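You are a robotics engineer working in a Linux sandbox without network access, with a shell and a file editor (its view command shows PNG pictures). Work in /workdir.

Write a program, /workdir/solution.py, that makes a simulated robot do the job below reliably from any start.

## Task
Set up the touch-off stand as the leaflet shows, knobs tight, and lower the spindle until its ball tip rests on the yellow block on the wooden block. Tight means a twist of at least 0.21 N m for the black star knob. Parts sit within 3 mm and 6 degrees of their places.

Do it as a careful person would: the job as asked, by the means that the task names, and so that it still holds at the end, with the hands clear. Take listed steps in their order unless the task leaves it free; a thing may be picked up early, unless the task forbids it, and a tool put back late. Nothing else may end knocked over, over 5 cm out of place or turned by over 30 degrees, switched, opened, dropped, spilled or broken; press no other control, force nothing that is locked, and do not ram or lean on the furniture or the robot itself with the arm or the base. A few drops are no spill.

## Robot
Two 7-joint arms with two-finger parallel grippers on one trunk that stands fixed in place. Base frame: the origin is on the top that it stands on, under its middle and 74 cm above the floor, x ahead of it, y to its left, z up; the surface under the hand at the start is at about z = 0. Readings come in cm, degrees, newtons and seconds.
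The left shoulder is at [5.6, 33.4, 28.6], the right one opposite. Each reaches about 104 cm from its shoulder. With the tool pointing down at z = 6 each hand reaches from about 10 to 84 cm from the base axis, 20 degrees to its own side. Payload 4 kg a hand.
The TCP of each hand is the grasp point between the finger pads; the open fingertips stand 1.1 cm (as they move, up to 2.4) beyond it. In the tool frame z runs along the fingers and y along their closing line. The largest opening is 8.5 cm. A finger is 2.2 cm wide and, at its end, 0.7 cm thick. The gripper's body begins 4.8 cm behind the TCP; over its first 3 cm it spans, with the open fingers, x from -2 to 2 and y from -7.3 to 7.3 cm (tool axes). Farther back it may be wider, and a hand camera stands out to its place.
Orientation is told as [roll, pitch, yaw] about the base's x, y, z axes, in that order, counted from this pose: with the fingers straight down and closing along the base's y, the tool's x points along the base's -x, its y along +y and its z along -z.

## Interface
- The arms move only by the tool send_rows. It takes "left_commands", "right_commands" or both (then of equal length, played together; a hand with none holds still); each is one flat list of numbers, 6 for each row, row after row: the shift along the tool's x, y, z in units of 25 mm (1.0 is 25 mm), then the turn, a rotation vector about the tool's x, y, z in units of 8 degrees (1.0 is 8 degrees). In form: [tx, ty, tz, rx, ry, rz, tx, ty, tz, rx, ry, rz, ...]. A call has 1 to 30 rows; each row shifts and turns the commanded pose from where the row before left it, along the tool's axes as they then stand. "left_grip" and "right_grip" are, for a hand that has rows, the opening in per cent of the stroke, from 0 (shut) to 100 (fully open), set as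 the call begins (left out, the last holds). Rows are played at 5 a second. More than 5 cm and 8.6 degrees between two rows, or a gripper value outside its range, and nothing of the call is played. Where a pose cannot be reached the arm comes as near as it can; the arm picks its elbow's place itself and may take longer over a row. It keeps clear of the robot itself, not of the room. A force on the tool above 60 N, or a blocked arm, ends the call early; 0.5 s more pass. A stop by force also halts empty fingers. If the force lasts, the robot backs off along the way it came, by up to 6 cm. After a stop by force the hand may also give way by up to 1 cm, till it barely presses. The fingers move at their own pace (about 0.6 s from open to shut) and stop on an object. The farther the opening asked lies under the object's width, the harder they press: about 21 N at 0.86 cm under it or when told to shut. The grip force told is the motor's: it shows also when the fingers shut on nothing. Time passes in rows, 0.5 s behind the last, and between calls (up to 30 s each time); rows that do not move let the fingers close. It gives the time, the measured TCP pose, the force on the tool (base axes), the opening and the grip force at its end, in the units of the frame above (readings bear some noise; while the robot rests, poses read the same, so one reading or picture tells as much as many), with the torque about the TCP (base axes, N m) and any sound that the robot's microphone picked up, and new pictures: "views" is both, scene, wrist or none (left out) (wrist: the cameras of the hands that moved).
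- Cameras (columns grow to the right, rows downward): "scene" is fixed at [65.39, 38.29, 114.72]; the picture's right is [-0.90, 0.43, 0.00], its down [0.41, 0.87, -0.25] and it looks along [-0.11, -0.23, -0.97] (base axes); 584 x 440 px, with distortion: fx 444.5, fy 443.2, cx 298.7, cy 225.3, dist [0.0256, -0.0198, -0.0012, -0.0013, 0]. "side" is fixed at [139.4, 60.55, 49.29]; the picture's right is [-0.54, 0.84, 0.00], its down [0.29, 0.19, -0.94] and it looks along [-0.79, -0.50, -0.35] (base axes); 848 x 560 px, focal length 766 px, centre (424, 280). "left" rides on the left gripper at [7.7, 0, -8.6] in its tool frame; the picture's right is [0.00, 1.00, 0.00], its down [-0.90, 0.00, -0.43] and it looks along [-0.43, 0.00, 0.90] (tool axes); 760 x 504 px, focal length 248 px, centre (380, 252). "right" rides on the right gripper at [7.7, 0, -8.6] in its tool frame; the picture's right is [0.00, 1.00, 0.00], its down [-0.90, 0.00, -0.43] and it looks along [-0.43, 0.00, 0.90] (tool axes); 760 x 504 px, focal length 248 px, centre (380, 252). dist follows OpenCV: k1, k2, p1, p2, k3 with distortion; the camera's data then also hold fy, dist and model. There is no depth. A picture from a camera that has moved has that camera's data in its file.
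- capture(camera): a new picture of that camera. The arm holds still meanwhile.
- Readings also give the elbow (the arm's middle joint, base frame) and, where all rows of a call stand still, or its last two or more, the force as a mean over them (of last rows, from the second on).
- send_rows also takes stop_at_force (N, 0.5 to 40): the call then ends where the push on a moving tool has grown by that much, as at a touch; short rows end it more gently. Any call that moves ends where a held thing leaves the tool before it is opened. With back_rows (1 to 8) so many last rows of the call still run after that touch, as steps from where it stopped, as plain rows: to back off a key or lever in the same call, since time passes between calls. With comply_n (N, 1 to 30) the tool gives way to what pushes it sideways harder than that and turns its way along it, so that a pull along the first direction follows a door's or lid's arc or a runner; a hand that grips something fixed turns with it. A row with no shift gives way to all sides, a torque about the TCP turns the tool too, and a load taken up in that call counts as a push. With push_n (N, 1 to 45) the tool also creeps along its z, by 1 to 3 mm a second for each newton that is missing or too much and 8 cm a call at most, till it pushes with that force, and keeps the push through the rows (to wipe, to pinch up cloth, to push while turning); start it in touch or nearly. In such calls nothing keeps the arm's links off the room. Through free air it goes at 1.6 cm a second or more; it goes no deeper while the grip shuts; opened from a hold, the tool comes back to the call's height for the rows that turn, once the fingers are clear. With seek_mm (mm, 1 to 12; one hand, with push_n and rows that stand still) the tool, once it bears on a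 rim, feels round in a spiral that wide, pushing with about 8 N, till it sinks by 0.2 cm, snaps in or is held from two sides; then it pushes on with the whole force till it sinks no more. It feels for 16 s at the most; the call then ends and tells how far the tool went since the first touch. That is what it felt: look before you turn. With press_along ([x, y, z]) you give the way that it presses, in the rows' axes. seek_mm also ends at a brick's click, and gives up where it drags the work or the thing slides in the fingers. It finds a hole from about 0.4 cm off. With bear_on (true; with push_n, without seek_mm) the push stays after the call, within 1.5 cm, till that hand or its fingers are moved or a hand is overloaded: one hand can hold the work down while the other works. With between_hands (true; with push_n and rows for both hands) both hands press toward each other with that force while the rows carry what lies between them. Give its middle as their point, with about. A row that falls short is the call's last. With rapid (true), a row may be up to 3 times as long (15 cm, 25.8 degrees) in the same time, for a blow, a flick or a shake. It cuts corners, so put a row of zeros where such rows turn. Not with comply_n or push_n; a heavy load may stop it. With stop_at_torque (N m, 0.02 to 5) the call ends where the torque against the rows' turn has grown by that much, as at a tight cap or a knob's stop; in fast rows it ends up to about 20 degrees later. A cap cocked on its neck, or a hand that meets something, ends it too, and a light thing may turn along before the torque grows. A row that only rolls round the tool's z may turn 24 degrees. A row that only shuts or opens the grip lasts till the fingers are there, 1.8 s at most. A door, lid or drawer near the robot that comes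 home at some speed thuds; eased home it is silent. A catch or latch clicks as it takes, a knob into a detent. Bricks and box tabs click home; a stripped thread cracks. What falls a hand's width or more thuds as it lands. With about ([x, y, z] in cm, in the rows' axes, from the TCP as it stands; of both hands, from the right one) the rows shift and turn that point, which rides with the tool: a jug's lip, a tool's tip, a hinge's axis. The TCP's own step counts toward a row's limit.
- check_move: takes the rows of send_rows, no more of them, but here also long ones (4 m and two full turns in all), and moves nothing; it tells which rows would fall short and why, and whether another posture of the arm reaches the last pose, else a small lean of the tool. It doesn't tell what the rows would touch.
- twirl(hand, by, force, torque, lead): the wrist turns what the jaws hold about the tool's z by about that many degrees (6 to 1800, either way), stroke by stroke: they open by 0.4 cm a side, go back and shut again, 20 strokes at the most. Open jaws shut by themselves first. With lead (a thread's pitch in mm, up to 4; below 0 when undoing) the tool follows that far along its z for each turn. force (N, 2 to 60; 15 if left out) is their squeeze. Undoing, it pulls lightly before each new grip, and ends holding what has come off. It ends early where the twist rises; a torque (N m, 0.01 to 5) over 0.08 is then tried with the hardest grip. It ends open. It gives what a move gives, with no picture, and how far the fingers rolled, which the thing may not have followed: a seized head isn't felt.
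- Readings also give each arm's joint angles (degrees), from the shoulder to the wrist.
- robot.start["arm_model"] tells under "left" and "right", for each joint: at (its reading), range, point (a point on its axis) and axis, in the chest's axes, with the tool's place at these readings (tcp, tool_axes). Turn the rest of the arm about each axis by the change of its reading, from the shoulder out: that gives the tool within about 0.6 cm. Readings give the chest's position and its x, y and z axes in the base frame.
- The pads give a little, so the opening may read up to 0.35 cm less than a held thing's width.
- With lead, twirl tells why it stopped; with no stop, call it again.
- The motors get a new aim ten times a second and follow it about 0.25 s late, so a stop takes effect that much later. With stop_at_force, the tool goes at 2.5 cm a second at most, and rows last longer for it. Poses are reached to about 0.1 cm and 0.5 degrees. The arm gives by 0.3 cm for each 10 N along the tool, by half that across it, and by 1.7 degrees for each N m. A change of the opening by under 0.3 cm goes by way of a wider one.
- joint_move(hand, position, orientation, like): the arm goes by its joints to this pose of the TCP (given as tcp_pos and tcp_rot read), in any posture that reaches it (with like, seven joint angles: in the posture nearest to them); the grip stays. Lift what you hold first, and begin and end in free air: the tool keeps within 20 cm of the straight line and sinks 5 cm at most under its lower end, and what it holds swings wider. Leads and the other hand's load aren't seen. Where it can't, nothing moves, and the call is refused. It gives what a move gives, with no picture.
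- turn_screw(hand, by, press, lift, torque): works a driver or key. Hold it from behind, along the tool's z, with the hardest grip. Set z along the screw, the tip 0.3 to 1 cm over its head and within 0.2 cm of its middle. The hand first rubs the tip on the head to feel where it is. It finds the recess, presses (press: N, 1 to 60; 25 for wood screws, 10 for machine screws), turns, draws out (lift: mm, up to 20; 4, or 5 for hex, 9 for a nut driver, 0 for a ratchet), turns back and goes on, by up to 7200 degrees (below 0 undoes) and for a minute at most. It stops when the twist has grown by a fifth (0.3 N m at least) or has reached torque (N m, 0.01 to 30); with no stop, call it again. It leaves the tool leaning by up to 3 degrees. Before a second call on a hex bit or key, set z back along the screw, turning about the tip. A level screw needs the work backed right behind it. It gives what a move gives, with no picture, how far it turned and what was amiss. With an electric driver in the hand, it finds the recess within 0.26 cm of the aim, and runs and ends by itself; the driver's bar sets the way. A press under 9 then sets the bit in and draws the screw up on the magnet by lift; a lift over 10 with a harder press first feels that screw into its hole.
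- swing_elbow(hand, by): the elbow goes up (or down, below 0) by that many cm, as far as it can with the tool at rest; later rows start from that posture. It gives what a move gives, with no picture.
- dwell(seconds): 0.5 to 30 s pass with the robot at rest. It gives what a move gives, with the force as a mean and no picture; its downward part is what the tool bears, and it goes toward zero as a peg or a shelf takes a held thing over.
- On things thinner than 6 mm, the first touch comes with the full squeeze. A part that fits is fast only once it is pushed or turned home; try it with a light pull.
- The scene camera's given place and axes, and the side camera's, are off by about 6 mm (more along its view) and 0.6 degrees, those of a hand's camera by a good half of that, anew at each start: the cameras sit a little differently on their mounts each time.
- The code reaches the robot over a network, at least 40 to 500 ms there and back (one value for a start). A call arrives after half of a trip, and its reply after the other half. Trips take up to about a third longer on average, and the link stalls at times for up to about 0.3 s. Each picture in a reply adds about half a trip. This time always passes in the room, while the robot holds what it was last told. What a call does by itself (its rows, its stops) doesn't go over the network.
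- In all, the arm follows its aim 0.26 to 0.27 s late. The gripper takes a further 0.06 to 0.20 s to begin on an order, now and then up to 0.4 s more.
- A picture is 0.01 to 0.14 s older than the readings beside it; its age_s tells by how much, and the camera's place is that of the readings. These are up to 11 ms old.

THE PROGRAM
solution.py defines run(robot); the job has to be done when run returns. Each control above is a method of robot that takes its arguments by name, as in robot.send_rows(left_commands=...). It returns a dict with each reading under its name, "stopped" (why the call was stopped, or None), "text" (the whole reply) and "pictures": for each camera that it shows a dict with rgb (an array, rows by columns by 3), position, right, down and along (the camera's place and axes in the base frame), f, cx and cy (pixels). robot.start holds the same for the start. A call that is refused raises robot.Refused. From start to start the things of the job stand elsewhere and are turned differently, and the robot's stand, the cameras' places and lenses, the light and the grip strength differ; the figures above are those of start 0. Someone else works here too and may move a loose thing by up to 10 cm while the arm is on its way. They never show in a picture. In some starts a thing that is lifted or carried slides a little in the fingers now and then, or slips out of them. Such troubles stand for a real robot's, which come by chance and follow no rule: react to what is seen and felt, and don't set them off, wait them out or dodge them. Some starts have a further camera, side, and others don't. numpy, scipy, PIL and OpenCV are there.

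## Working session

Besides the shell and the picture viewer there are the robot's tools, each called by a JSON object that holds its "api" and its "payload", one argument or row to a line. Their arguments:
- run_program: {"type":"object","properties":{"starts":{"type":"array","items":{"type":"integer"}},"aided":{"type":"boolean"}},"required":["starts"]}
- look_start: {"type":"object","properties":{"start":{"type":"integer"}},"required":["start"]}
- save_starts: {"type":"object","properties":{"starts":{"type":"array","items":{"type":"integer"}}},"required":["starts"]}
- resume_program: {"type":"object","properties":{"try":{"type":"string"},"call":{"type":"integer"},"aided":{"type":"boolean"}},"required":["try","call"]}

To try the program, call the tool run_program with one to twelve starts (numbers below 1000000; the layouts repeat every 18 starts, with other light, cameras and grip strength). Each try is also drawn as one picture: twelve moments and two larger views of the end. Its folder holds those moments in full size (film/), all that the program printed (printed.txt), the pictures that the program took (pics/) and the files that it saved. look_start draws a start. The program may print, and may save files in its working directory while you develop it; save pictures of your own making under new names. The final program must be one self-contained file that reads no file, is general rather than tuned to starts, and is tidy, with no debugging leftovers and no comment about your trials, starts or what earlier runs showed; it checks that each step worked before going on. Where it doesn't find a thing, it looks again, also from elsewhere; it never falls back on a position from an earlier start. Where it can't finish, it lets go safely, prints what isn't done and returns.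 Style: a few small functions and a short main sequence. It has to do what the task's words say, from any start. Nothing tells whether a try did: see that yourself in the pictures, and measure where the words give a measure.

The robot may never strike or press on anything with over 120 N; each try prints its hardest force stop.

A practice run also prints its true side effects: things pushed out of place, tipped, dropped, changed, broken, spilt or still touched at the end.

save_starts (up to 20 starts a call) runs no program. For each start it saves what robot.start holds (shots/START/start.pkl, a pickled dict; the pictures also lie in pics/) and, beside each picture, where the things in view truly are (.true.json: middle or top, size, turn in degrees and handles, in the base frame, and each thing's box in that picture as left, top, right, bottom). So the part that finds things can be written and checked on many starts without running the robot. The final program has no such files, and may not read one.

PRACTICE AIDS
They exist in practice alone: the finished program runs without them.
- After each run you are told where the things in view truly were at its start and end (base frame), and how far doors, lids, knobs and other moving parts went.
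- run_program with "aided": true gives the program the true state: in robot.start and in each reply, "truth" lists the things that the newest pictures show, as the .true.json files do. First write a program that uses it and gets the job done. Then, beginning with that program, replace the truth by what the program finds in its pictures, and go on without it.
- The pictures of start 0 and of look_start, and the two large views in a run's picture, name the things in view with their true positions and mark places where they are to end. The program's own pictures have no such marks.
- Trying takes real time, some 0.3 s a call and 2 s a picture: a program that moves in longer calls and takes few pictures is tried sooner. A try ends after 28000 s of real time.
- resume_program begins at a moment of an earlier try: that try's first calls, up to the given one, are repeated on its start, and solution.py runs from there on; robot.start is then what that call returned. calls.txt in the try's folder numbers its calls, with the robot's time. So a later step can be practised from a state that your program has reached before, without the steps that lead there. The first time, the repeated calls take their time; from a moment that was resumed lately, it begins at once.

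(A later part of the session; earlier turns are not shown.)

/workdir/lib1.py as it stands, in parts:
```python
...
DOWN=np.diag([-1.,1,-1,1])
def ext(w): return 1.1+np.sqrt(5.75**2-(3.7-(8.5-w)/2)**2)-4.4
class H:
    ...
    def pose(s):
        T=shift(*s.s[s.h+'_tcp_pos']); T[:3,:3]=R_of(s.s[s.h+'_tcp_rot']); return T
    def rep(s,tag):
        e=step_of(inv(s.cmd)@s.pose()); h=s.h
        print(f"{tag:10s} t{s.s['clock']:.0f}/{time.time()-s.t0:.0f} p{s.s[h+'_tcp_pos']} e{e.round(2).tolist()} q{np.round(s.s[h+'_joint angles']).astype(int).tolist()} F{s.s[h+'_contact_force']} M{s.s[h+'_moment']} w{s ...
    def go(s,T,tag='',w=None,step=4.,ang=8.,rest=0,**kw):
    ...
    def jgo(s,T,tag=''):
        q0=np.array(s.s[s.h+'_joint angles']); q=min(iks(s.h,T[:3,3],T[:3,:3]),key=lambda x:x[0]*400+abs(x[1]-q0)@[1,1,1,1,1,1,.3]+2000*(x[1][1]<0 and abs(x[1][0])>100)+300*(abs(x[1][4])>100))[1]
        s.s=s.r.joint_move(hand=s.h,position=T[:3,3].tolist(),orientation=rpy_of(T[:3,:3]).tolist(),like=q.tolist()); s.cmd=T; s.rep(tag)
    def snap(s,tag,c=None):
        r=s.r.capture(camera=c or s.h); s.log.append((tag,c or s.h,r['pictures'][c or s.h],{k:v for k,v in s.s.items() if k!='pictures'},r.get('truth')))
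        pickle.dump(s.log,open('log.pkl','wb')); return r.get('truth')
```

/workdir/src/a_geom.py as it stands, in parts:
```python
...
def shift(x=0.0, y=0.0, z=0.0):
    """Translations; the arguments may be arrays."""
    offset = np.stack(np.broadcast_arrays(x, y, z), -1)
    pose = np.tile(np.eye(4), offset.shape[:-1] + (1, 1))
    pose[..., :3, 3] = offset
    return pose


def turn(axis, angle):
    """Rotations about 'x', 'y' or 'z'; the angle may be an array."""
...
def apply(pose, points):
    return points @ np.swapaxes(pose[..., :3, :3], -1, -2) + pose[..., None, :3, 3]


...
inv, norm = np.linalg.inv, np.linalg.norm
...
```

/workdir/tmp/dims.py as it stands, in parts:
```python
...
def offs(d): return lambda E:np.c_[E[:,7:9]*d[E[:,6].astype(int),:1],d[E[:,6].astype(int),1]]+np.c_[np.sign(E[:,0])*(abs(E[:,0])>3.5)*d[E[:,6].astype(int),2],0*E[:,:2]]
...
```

```bash
cd /workdir; cat runs/006_start3/printed.txt | cut -c1-330 | head -75; cat runs/006_start3/calls.txt | cut -c1-150 | head -90
```

```text
           t2/2 p[30.0, 22.03, 50.02] e[0.0, 0.03, -0.02, 0.1, -0.3, 0.0] q[17, -4, -6, 75, 0, 109, 156] F[-1.1, 0.4, -0.1] M[-0.03, -0.01, -0.01] w8.51/0.1  
start      t8/5 p[45.01, -27.01, 29.97] e[-0.01, 0.01, 0.03, 0.1, 0.0, 0.1] q[9, 13, 0, 93, 0, 74, 81] F[0.4, -0.3, 0.2] M[0.0, -0.01, -0.02] w8.5/0.1  
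           t12/9 p[51.85, -32.84, 19.95] e[-0.0, -0.03, 0.05, -0.0, -0.1, -0.1] q[0, 26, 1, 93, 0, 61, 5] F[0.0, 0.4, 0.1] M[0.0, -0.06, 0.01] w8.5/0.0  
at wooden  t16/13 p[51.83, -32.8, 4.29] e[-0.02, -0.07, 0.04, -0.0, -0.1, -0.1] q[0, 40, 0, 103, 0, 36, 5] F[0.1, 0.3, 0.3] M[-0.01, -0.02, -0.01] w7.41/0.0  
shut       t18/15 p[51.85, -32.78, 4.29] e[0.0, -0.09, 0.04, -0.0, -0.1, -0.1] q[0, 40, 0, 103, 0, 36, 5] F[0.2, 0.0, 0.1] M[0.07, -0.06, 0.0] w5.38/28.3  
lift       t19/18 p[51.62, -32.74, 19.91] e[-0.23, -0.14, 0.09, -0.1, -0.2, -0.1] q[1, 26, 1, 94, 0, 60, 4] F[0.2, -0.4, -1.7] M[0.02, 0.02, -0.02] w5.38/29.2  
    [([53.5, -32.6, 17.7], -176.0, 0)]
           t22/24 p[58.18, -9.47, 19.91] e[0.01, -0.06, 0.09, -0.1, -0.2, -0.3] q[24, 41, 0, 67, 0, 72, -24] F[-0.5, 0.7, -1.6] M[0.01, 0.0, -0.04] w5.38/28.8  
fine       t25/28 p[58.13, -9.52, 7.74] e[-0.09, -0.03, 0.04, 0.2, -0.1, -0.1] q[24, 48, 0, 77, -1, 55, -24] F[-0.7, -0.7, -1.2] M[0.0, 0.04, -0.03] w5.38/28.5  
    [([60.0, -9.5, 5.3], 180.0, 3)]
down       t28/33 p[58.16, -9.51, 5.83] e[-0.07, -0.04, -0.45, -0.0, 0.5, -0.0] q[24, 49, 1, 78, 0, 52, -24] F[0.8, -0.2, -0.3] M[-0.02, 0.11, -0.03] w5.38/28.8 stopped in row 9 (right hand): the force on the tool changed by as much as was asked; the commanded pose now lies on the row's line, as far along as the tool got 
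    d [-0.01  0.02  0.1 ]
open       t29/35 p[58.2, -9.5, 5.84] e[0.04, -0.01, -0.01, 0.0, -0.4, 0.0] q[24, 50, 0, 78, 0, 52, -24] F[0.1, 0.0, 0.6] M[-0.04, 0.0, -0.01] w6.98/0.1  
    [([60.0, -9.5, 3.5], 180.0, 0)]
           t33/40 p[54.21, 1.33, 19.97] e[0.0, -0.03, 0.03, -0.3, 0.1, -0.2] q[35, 43, 0, 62, 0, 75, -49] F[-0.2, 0.2, 0.8] M[0.03, 0.0, 0.04] w6.98/0.1  
at yellow  t36/42 p[54.25, 1.22, 3.27] e[0.07, 0.07, -0.21, -0.2, -0.0, 0.1] q[35, 54, 0, 73, 0, 53, -49] F[-0.1, 0.8, 0.3] M[0.0, -0.01, 0.02] w6.06/0.1  
shut       t38/45 p[54.25, 1.23, 3.28] e[0.07, 0.06, -0.22, -0.2, -0.0, 0.1] q[35, 54, 0, 73, 0, 53, -49] F[0.1, -0.4, -0.1] M[-0.01, -0.01, -0.02] w3.96/29.4  
lift       t40/47 p[54.15, 1.3, 20.09] e[-0.05, 0.01, -0.09, -0.2, -0.0, 0.1] q[36, 43, 0, 62, 0, 75, -49] F[0.2, -0.3, -0.9] M[0.0, -0.01, -0.02] w3.96/28.8  
    [([54.1, 1.3, 18.0], -13.0, 0)]
           t42/51 p[59.96, -9.57, 19.98] e[-0.01, 0.04, 0.02, 0.3, 0.0, 0.2] q[23, 43, 0, 63, 0, 74, -24] F[-1.5, -0.7, -0.2] M[-0.04, 0.0, 0.01] w3.96/28.6  
fine       t45/56 p[59.98, -9.5, 10.04] e[-0.24, 0.1, 0.03, 0.1, 0.2, -0.1] q[23, 48, 0, 71, 0, 60, -23] F[-0.8, -0.4, -0.3] M[0.01, 0.01, 0.01] w3.96/28.5  
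    [([60.0, -9.5, 8.0], 1.0, 0)]
down       t48/60 p[60.3, -9.44, 8.77] e[0.08, 0.04, -1.1, 0.1, 0.2, -0.1] q[23, 50, 0, 71, 0, 59, -23] F[0.1, 0.5, 0.3] M[0.02, -0.03, 0.03] w3.96/29.1 stopped in row 8 (right hand): the force on the tool changed by as much as was asked; the commanded pose now lies on the row's line, as far along as the tool got 
    d [0.33 0.09 0.71]
open       t49/61 p[60.31, -9.43, 8.76] e[0.01, -0.01, 0.01, 0.0, 0.1, 0.0] q[23, 50, 0, 71, 0, 59, -23] F[0.0, 0.3, -0.4] M[-0.02, -0.03, 0.01] w5.56/0.0  
    [([60.2, -9.5, 6.5], 1.0, 5)]
           t55/67 p[29.29, -8.91, 22.03] e[-0.01, -0.01, -0.03, -0.3, -0.1, 0.3] q[44, 10, -2, 113, 1, 57, 51] F[-0.2, -0.5, 0.6] M[0.02, 0.01, -0.02] w5.56/0.0  
at bridge  t58/70 p[29.21, -8.88, 2.39] e[0.03, -0.09, -0.11, -0.2, -0.1, -0.2] q[45, 34, -2, 128, 4, 18, 49] F[0.9, -0.8, -0.1] M[0.01, -0.01, -0.02] w7.5/0.0  
shut       t60/72 p[29.24, -8.88, 2.42] e[0.03, -0.06, -0.14, -0.1, 0.0, -0.3] q[44, 34, -2, 128, 4, 18, 49] F[0.3, 1.8, 2.8] M[-0.09, -0.21, -0.12] w5.39/28.6  
lift       t62/74 p[29.36, -9.02, 21.97] e[-0.13, 0.04, 0.03, 0.3, -0.0, -0.2] q[43, 10, -2, 113, 0, 57, 52] F[0.2, 0.0, -4.0] M[0.02, 0.02, 0.01] w5.39/28.8  
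    [([29.4, -9.1, 20.4], 98.0, 1)]
           t67/82 p[59.99, -9.54, 22.0] e[0.02, 0.01, 0.0, -0.1, 0.1, 0.1] q[23, 42, 0, 61, 0, 77, -24] F[0.9, -0.7, -4.2] M[-0.03, -0.01, -0.01] w5.39/28.7  
fine       t70/86 p[60.03, -9.48, 17.26] e[0.01, -0.1, 0.02, 0.1, -0.2, 0.0] q[23, 44, 0, 65, 0, 71, -23] F[-0.3, 0.5, -3.9] M[-0.01, 0.01, -0.02] w5.39/29.1  
    [([60.0, -9.5, 15.6], 0.0, 1)]
down       t73/91 p[60.04, -9.55, 14.23] e[0.03, -0.02, -0.65, 0.1, -0.1, 0.0] q[23, 46, 0, 68, 0, 66, -23] F[-0.9, -0.1, -2.1] M[-0.02, -0.14, -0.03] w5.39/28.8 stopped in row 13 (right hand): the force on the tool changed by as much as was asked; the commanded pose now lies on the row's line, as far along as the tool got 
    d [ 0.07 -0.02  0.25]
open       t74/93 p[60.05, -9.54, 14.24] e[0.01, -0.01, -0.01, -0.0, 0.1, -0.0] q[23, 46, 0, 68, 0, 66, -23] F[-0.9, 0.3, -1.1] M[0.01, 0.04, 0.0] w6.97/0.1  
    [([60.0, -9.5, 12.6], 0.0, 0)]
           t78/98 p[64.91, 1.19, 21.98] e[-0.09, -0.04, 0.02, -0.2, -0.1, -0.3] q[30, 62, 1, 20, -1, 98, -32] F[0.2, -0.1, 0.2] M[0.01, 0.0, 0.0] w6.97/0.0  
at knob    t82/101 p[65.07, 1.2, 3.46] e[0.07, -0.05, 0.01, -0.2, -0.1, 0.2] q[30, 67, 1, 43, -1, 70, -33] F[-0.8, 0.0, -0.7] M[0.04, -0.01, 0.01] w5.03/0.0  
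shut       t83/103 p[65.08, 1.19, 3.49] e[0.08, -0.04, -0.02, -0.1, -0.1, 0.2] q[30, 67, 1, 43, -1, 70, -33] F[-0.7, 0.1, 0.5] M[0.0, 0.0, 0.01] w2.95/28.8  
lift       t85/105 p[65.08, 1.26, 22.08] e[0.07, -0.11, -0.08, -0.1, -0.1, 0.2] q[30, 62, 2, 18, -1, 100, -33] F[0.2, -0.3, -0.3] M[-0.01, -0.04, -0.02] w2.95/28.7  
    [([96.4, 0.3, 1.2], -19.0, 0), ([65.0, 1.2, 19.8], -3.0, 0)]
           t89/111 p[51.2, -9.53, 22.01] e[0.03, 0.0, -0.01, 0.1, 0.2, 0.1] q[27, 31, 0, 81, 0, 68, -28] F[0.6, -0.2, -0.5] M[0.06, 0.0, 0.0] w2.95/28.5  
fine       t92/114 p[51.23, -9.51, 18.74] e[-0.08, 0.03, -0.04, 0.0, -0.2, 0.2] q[27, 33, 0, 84, 0, 63, -28] F[-1.0, 0.3, 0.5] M[0.0, -0.02, 0.02] w2.95/29.0  
    [([96.4, 0.3, 1.2], -19.0, 0), ([51.2, -9.5, 16.4], 0.0, 0)]
down       t94/117 p[51.25, -9.52, 17.64] e[-0.06, 0.04, -1.34, 0.0, -0.2, 0.2] q[27, 34, 0, 85, 0, 62, -28] F[-0.4, 0.9, 0.1] M[-0.02, 0.0, -0.01] w2.95/28.7 stopped in row 7 (right hand): the force on the tool changed by as much as was asked; the commanded pose now lies on the row's line, as far along as the tool got 
    d [0.08 0.01 0.87]
['chest axes: [[1.0, 0.0, 0.0], [0.0, 1.0, 0.0], [0.0, 0.0, 1.0]]', 'fingers rolled: 720.0', 'strokes: 6']
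twirl      t153/170 p[51.17, -9.49, 17.54] e[-0.08, -0.03, 0.1, -0.6, 0.5, -0.3] q[27, 34, -1, 85, 1, 61, -28] F[0.5, 0.1, -0.6] M[0.0, -0.04, -0.02] w4.44/0.1  
    [([96.4, 0.3, 1.2], -19.0, 0), ([51.2, -9.5, 15.1], 0.0, 0)]
['chest axes: [[1.0, 0.0, 0.0], [0.0, 1.0, 0.0], [0.0, 0.0, 1.0]]', 'fingers rolled: 720.0', 'strokes: 6']
twirl      t212/228 p[51.19, -9.46, 17.34] e[0.02, -0.03, 0.2, -0.3, 1.0, 0.31] q[28, 33, 0, 86, 2, 60, -29] F[-0.3, 0.3, -0.3] M[0.01, -0.02, -0.03] w4.44/0.2  
    [([96.4, 0.3, 1.2], -19.0, 0), ([51.2, -9.5, 14.8], 0.0, 0)]
['fingers rolled: 671.0', 'strokes: 6', 'stopped: the twist at the wrist rose to the torque asked for']
twirl      t271/288 p[51.19, -9.39, 17.21] e[-0.0, -0.07, 0.13, -0.53, -0.13, 112.78] q[46, 36, 30, 86, -18, 62, -126] F[-0.6, -0.2, 0.6] M[-0.02, -0.01, 0.01] w4.44/0.0 the twist at the wrist rose to the torque asked for 
    [([96.4, 0.3, 1.2], -19.0, 0), ([51.2, -9.5, 14.6], 7.0, 0)]
           t279/297 p[58.59, -24.11, 22.05] e[-0.01, 0.01, -0.05, 0.0, 0.0, -0.1] q[10, 34, 0, 75, 0, 71, -9] F[-0.3, -0.4, 1.0] M[0.02, 0.0, -0.03] w5.04/0.1  
at bushing t282/300 p[58.54, -24.16, 4.39] e[-0.06, 0.06, 0.05, -0.0, -0.1, -0.1] q[10, 47, 0, 87, 0, 46, -9] F[0.0, -0.4, -0.4] M[0.02, -0.02, 0.01] w7.11/0.1  
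shut       t284/302 p[58.6, -24.17, 4.42] e[0.0, 0.07, 0.02, 0.1, -0.0, -0.1] q[9, 47, 0, 87, 0, 46, -9] F[-0.3, -0.2, -0.3] M[0.0, 0.01, -0.03] w5.11/29.0  
lift       t286/304 p[58.44, -24.13, 22.02] e[-0.16, 0.03, -0.02, -0.3, -0.1, -0.1] q[10, 34, 0, 75, 0, 71, -10] F[-0.1, 0.6, -0.7] M[-0.01, 0.0, 0.02] w0.0/22.0 stopped in row 7 (right hand): the held thing left the tool; the commanded pose is now the measured one 
    [([59.7, -14.8, 3.0], -4.0, 180)]
           t289/308 p[59.98, -9.53, 22.0] e[0.01, 0.0, 0.0, -0.1, 0.0, -0.1] q[23, 42, 0, 60, 0, 78, -23] F[0.5, 0.5, -0.3] M[0.01, -0.01, -0.01] w0.0/21.3  
fine       t292/311 p[60.05, -9.6, 18.51] e[0.09, 0.05, -0.07, -0.4, 0.0, -0.2] q[23, 44, 0, 64, 0, 72, -23] F[-0.1, 0.0, -0.9] M[0.01, -0.04, 0.01] w0.0/22.1  
    [([59.7, -14.8, 3.0], -4.0, 180)]
down       t295/315 p[60.0, -9.57, 15.15] e[0.04, 0.03, -0.11, -0.4, 0.0, -0.2] q[23, 45, 0, 67, 0, 68, -23] F[0.3, 0.1, 0.4] M[0.01, -0.02, -0.02] w0.0/22.2  
    d [ 0.03 -0.04 -0.39]
open       t297/316 p[60.0, -9.56, 15.11] e[0.04, 0.02, -0.07, 0.0, 0.2, -0.2] q[23, 45, 0, 68, 0, 67, -23] F[0.4, 0.3, 0.4] M[0.0, 0.01, -0.04] w6.65/0.1  
    [([59.7, -14.8, 3.0], -4.0, 180)]
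[ 0.  0. -1.]
           t308/326 p[71.69, -19.4, 16.01] e[-0.01, 0.06, -0.01, -0.1, 0.1, 0.2] q[11, 58, -2, 38, 2, 83, 164] F[0.5, 0.3, -0.4] M[0.0, -0.01, -0.03] w6.58/0.0  
at spindle t312/330 p[71.63, -19.39, 2.75] e[0.05, 0.07, -0.05, -0.1, -0.0, 0.2] q[10, 65, -3, 48, 3, 67, 163] F[0.4, 0.1, 0.7] M[0.03, 0.01, -0.05] w5.73/0.3  
shut       t313/332 p[71.67, -19.36, 2.83] e[0.01, 0.1, -0.13, -0.0, -0.1, -0.0] q[10, 65, -3, 48, 3, 66, 163] F[-0.1, 1.3, 2.6] M[-0.03, -0.05, -0.01] w3.57/28.3  
lift       t315/334 p[71.36, -19.4, 15.97] e[0.32, 0.04, 0.03, -0.0, -0.1, -0.1] q[11, 58, -2, 40, 2, 82, 164] F[-0.5, -0.5, -4.9] M[0.0, -0.06, -0.02] w3.57/28.2  
    [([68.2, -19.2, 14.7], 86.0, 87)]
1 2.1 s joint_move
2 7.8 s joint_move
3 12.5 s joint_move
4 14.0 s send_rows
5 15.8 s send_rows
6 17.6 s send_rows
7 19.4 s send_rows
8 19.5 s capture
9 22.0 s joint_move
10 23.8 s send_rows
11 25.0 s send_rows
12 25.1 s capture
13 27.9 s send_rows
14 29.1 s send_rows
15 30.6 s send_rows
16 30.7 s capture
17 32.9 s joint_move
18 34.5 s send_rows
19 36.3 s send_rows
20 38.1 s send_rows
21 40.1 s send_rows
22 40.2 s capture
23 42.5 s joint_move
24 44.1 s send_rows
25 45.3 s send_rows
26 45.5 s capture
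27 47.6 s send_rows
28 48.7 s send_rows
29 49.9 s send_rows
30 50.0 s capture
31 54.7 s joint_move
32 56.4 s send_rows
33 58.2 s send_rows
34 60.0 s send_rows
35 62.0 s send_rows
36 62.1 s capture
37 66.8 s joint_move
38 68.3 s send_rows
39 69.6 s send_rows
40 69.7 s capture
41 73.2 s send_rows
42 74.4 s send_rows
43 75.5 s send_rows
44 75.6 s capture
45 78.2 s joint_move
46 79.8 s send_rows
47 81.7 s send_rows
48 83.2 s send_rows
49 85.2 s send_rows
50 85.4 s capture
51 89.0 s joint_move
52 90.3 s send_rows
53 91.5 s send_rows
54 91.6 s capture
55 93.8 s send_rows
56 152.9 s twirl
57 153.0 s capture
58 212.4 s twirl
59 212.6 s capture
60 271.0 s twirl
61 271.1 s capture
62 272.2 s send_rows
63 278.9 s joint_move
64 280.4 s send_rows
65 282.2 s send_rows
66 283.9 s send_rows
67 286.2 s send_rows
68 286.3 s capture
69 288.8 s joint_move
70 290.8 s send_rows
71 292.1 s send_rows
72 292.2 s capture
73 295.4 s send_rows
74 296.8 s send_rows
75 297.9 s send_rows
76 298.0 s capture
77 308.3 s joint_move
78 309.7 s send_rows
79 311.5 s send_rows
80 313.3 s send_rows
81 315.2 s send_rows
82 315.3 s capture
83 317.2 s send_rows
```

View /workdir/runs/006_start3/film.png

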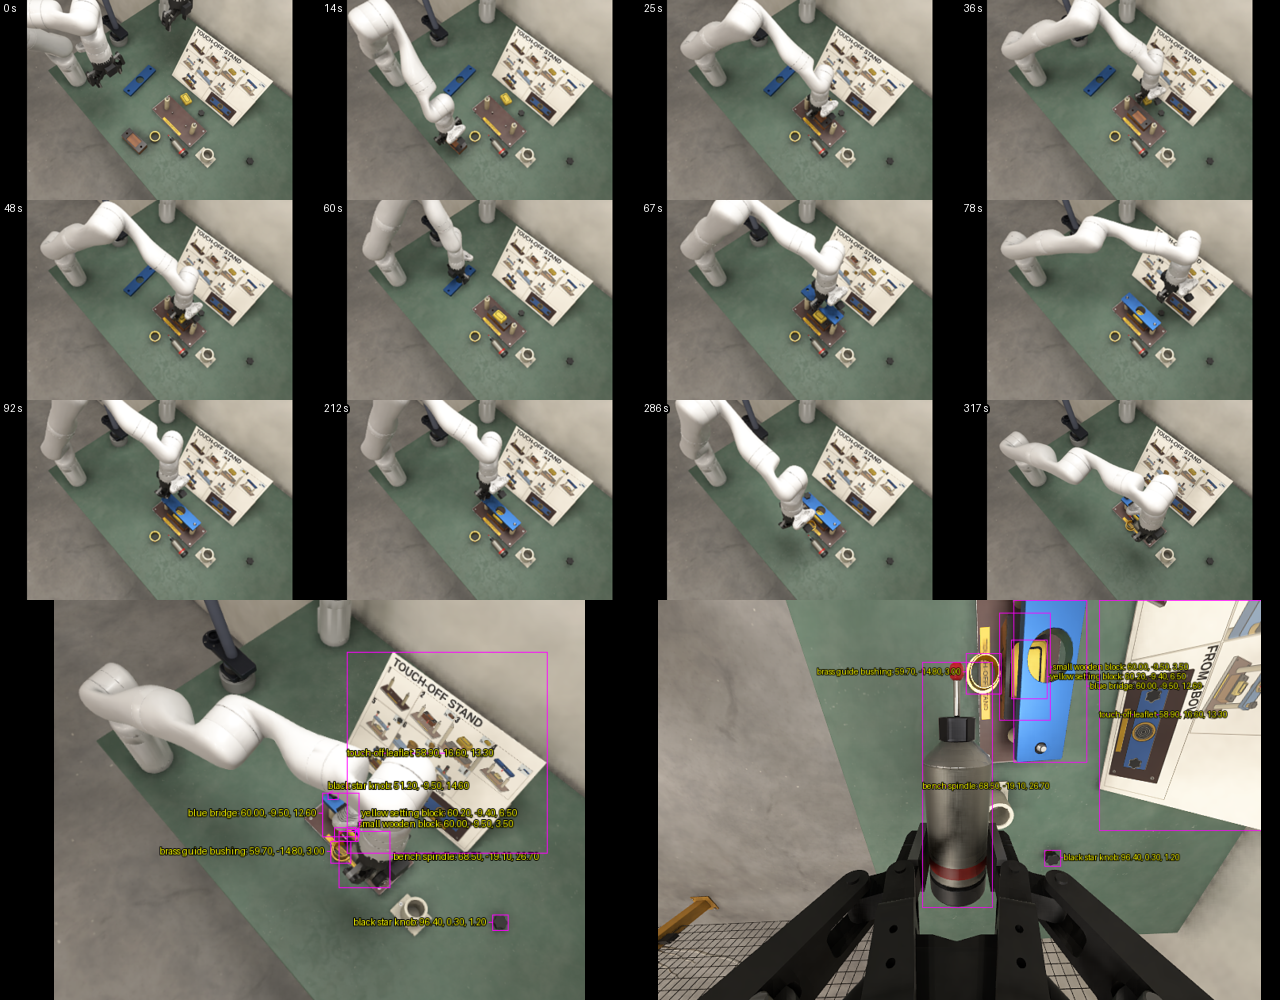

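```bash
cd /workdir
cat > solution.py <<'E'
import sys; sys.path.insert(0,'/workdir')
from lib1 import *
def run(robot):
    log=[]
    h=H(robot,'right',log); S=shift(59.97,-9.53)
    h.cmd=shift(59.97,-9.53,20)@turn('z',180)@DOWN
    def up(T,z): T=T.copy(); T[2,3]=z; return T
    def show(tag,key):
        print('   ',[(t['centre'],t['yaw'],t['tilt']) for t in h.snap(tag) if key in t['name']])
    def pick(G,w,key,z=20):
        h.jgo(up(G,z)); h.go(shift(z=3)@G,w=min(8.5,w+2)); h.go(G,'at '+key,step=1,stop_at_force=10)
        h.go(G,'shut',w=0); h.go(up(G,z),'lift',rest=2); show('lift '+key,key)
    def probe(seat,g,key,hov,offs,seek=True):
        for dx,dy,a in offs:
            P=S@shift(dx,dy)@seat@turn('z',a)@g
            h.go(shift(z=hov+1)@P,step=2); h.go(shift(z=hov)@P,step=.3)
            P0=S@seat@g
            print('OFF',key,dx,dy,a,'hover d',(h.pose()[:3,3]-P0[:3,3]).round(2))
            h.go(shift(z=-.4)@P,step=.25,stop_at_force=5); d=(h.pose()[:3,3]-P0[:3,3]); print('    d',d.round(2))
            if d[2]>.3 and seek:
                h.s=robot.send_rows(right_commands=[0]*6*3,push_n=8,seek_mm=4); h.cmd=h.pose(); h.rep('seek'); print('    SEEK d',(h.pose()[:3,3]-P0[:3,3]).round(2)); print(h.s['text'].split('\n')[-2:])
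            show('probe',key)
            if (dx,dy,a)!=offs[-1]: h.go(shift(z=hov+1-(h.cmd[2,3]-P0[2,3]))@h.cmd,step=1)
    def release(w,key,z=22): h.go(h.cmd,'open',w=min(8.5,w+1.5)); h.go(up(h.cmd,z)); show('done '+key,key)
    g=shift(0,0,.8+ext(4))@turn('z',180)@DOWN
    probe(shift(z=5),g,'yellow',1,[(0,0,0),(.12,0,0),(-.22,0,0),(0,.12,0),(0,-.22,0),(0,0,3),(.2,.2,1.5),(0,0,0)]); release(4,'yellow')
    g=shift(0,0,.25+ext(5.4))@turn('z',180)@DOWN
    pick(shift(29.3,-8.9)@turn('z',98)@g,5.4,'bridge',22); h.jgo(up(S@g,22))
    probe(shift(z=11.7),g,'bridge',3,[(0,0,0),(.15,0,0),(0,.2,0),(0,0,1.2),(-.4,0,0),(0,0,0)]); release(5.4,'bridge')
    g=shift(0,0,1.8+ext(5.1))@turn('z',180)@DOWN
    pick(shift(58.6,-24.1)@g,5.1,'bushing',22); h.jgo(up(S@g,22))
    probe(shift(z=11.6),g,'bushing',2,[(0,0,0),(.15,0,0),(0,.25,0),(0,0,0)]); release(5.1,'bushing')
    g=shift(0,0,1.1+ext(3))@turn('z',180)@DOWN
    pick(shift(65,1.15)@turn('z',-3)@g,3,'knob',22); h.jgo(up(S@shift(-8.8)@g,22))
    probe(shift(-8.8,0,14.1),g,'knob',.8,[(0,0,0),(.1,0,0),(0,.2,0),(-.3,0,0),(0.15,0.1,0)],False)
    h.s=robot.twirl(hand='right',by=360,lead=1.25,torque=.3,force=20); print(h.s['text'].split('\n')[-3:]); h.rep('twirl'); h.cmd=h.pose(); show('twirl','knob')
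    h.go(up(h.cmd,24),w=5)
    X=shift(68.48,-19.24,1.83)@turn('z',-4)@turn('y',90)@shift(z=-6.4)
    c=apply(X,np.array([[0,0,9.0]]))[0]
    G=shift(c[0],c[1],2.6)@turn('z',-4)@DOWN
    pick(G,3.7,'spindle',16)
    g=inv(X)@G
    P=[S@shift(z=7.4)@turn('z',a)@g for a in range(0,360,10)]
    P=max(P,key=lambda T:T[:3,2]@[.17,.98,0])
    h.go(shift(-10,-3,10)@h.cmd); h.go(up(P,32),'turned'); show('turned','spindle')
    h.go(shift(z=7.5)@P,'over',step=1); show('over','spindle')
    h.go(shift(z=5)@P,'in',step=.5,stop_at_force=8); show('in','spindle')
    h.go(shift(z=-.6)@P,'down',step=.4,stop_at_force=6); print('    d',(h.pose()[:3,3]-P[:3,3]).round(2)); show('down','spindle')
    h.go(h.cmd,'open',w=5.5); h.go(h.cmd@shift(z=-8)); show('done','spindle'); h.go(up(h.cmd,30))
E
```

```text
(no output)
```

{"api": "resume_program", "payload": {
  "try": "006_start3",
  "call": 23,
  "aided": true
}}

```text
start 3: the program ran to its end; ended at 409 s after 160 calls; force stops 0; side effects: none; picture: runs/007_start3/film.png
truly, at the start (base frame, cm): small wooden block middle [53.7, -32.7, 2.1], turned -176.0 degrees; yellow setting block middle [54.2, 1.3, 1.2], turned -14.0 degrees; blue bridge middle [29.3, -8.9, 0.8], turned 98.0 degrees; brass guide bushing middle [58.6, -24.1, 1.6], turned -4.0 degrees; bench spindle middle [68.5, -19.2, 1.8], turned 86.0 degrees; black star knob middle [96.4, 0.3, 1.2], turned -19.0 degrees; black star knob middle [65.0, 1.2, 1.2], turned -3.0 degrees; touch-off leaflet middle [58.9, 16.6, 13.3], turned 2.0 degrees
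truly, at the end (base frame, cm): small wooden block middle [60.1, -9.6, 3.5], turned 180.0 degrees; yellow setting block middle [60.0, -9.6, 6.2], turned 1.0 degrees; blue bridge middle [60.0, -9.5, 12.6], turned 0.0 degrees; brass guide bushing middle [59.9, -9.5, 13.8], turned -15.0 degrees; bench spindle middle [70.1, -19.7, 1.8], turned 91.0 degrees; black star knob middle [96.4, 0.3, 1.2], turned -19.0 degrees; black star knob middle [51.2, -9.5, 15.2], turned 1.0 degrees; touch-off leaflet middle [58.9, 16.6, 13.3], turned 2.0 degrees
 far along as the tool got 
    d [0.03 0.02 0.1 ]
    [([96.4, 0.3, 1.2], -19.0, 0), ([51.2, -9.5, 15.3], 0.0, 0)]
OFF knob -0.3 0 0 hover d [-0.24  0.16  0.88]
           t347/415 p[50.9, -9.4, 17.71] e[0.03, -0.13, -0.54, 0.0, 0.0, 0.0] q[27, 33, 0, 85, 0, 61, -28] F[0.9, 0.6, 0.8] M[0.0, -0.04, 0.05] w2.96/28.7 stopped in row 5 (right hand): the force on the tool changed by as much as was asked; the commanded pose now lies on the row's line, as far along as the tool got 
    d [-0.27  0.13  0.14]
    [([96.4, 0.3, 1.2], -19.0, 0), ([50.9, -9.4, 15.4], 0.0, 0)]
OFF knob 0.15 0.1 0 hover d [0.13 0.14 0.77]
           t353/423 p[51.23, -9.5, 17.69] e[-0.09, 0.07, -0.52, -0.1, -0.1, -0.0] q[27, 34, 0, 85, 0, 62, -27] F[-1.9, -2.2, 0.8] M[0.02, 0.03, 0.02] w2.96/28.6 stopped in row 5 (right hand): the force on the tool changed by as much as was asked; the commanded pose now lies on the row's line, as far along as the tool got 
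    d [0.06 0.03 0.12]
    [([96.4, 0.3, 1.2], -19.0, 0), ([51.2, -9.5, 15.3], 0.0, 0)]
['chest axes: [[1.0, 0.0, 0.0], [0.0, 1.0, 0.0], [0.0, 0.0, 1.0]]', 'fingers rolled: 360.0', 'strokes: 4']
twirl      t385/458 p[51.14, -9.5, 17.54] e[-0.09, -0.0, 0.15, -0.6, 0.6, -0.4] q[28, 34, 0, 85, 1, 61, -28] F[-0.9, 0.8, 0.2] M[-0.01, 0.01, 0.01] w4.41/0.1  
    [([96.4, 0.3, 1.2], -19.0, 0), ([51.2, -9.5, 15.2], 1.0, 0)]
           t397/471 p[71.08, -19.41, 15.97] e[-0.01, 0.01, 0.03, 0.1, 0.1, -0.1] q[11, 57, -2, 41, 2, 82, 164] F[0.1, -0.3, 1.5] M[-0.01, 0.01, 0.0] w5.04/0.0  
at spindle t400/474 p[71.07, -19.49, 2.75] e[-0.0, -0.07, -0.15, 0.0, 0.1, -0.1] q[11, 64, -2, 50, 2, 66, 164] F[-0.6, 0.0, 1.6] M[0.07, 0.03, 0.05] w5.77/0.1  
shut       t401/476 p[71.05, -19.58, 2.67] e[0.01, -0.16, -0.07, -0.2, 0.1, -0.2] q[11, 64, -2, 50, 2, 65, 164] F[0.1, 1.3, 1.1] M[0.02, -0.13, 0.02] w3.55/29.1  
lift       t404/478 p[71.37, -19.54, 16.06] e[-0.3, -0.1, -0.06, -0.2, 0.1, -0.2] q[10, 58, -3, 40, 3, 83, 164] F[0.1, -0.2, -0.5] M[0.01, 0.03, -0.01] w0.01/20.7 stopped in row 6 (right hand): the held thing left the tool; the commanded pose is now the measured one 
    [([70.1, -19.7, 1.8], 91.0, 90)]
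turned     t409/486 p[60.21, -12.97, 30.71] e[1.29, -0.83, -2.58, 13.95, 15.36, 13.66] q[-30, 112, -145, 105, 94, 74, 176] F[0.9, 0.5, 0.6] M[0.02, -0.01, -0.04] w0.01/20.4  
SHORT      t409/486 p[60.21, -12.97, 30.71] e[1.29, -0.83, -2.58, 13.95, 15.36, 13.66] q[-30, 112, -145, 105, 94, 74, 176] F[0.9, 0.5, 0.6] M[0.02, -0.01, -0.04] w0.01/20.4
```

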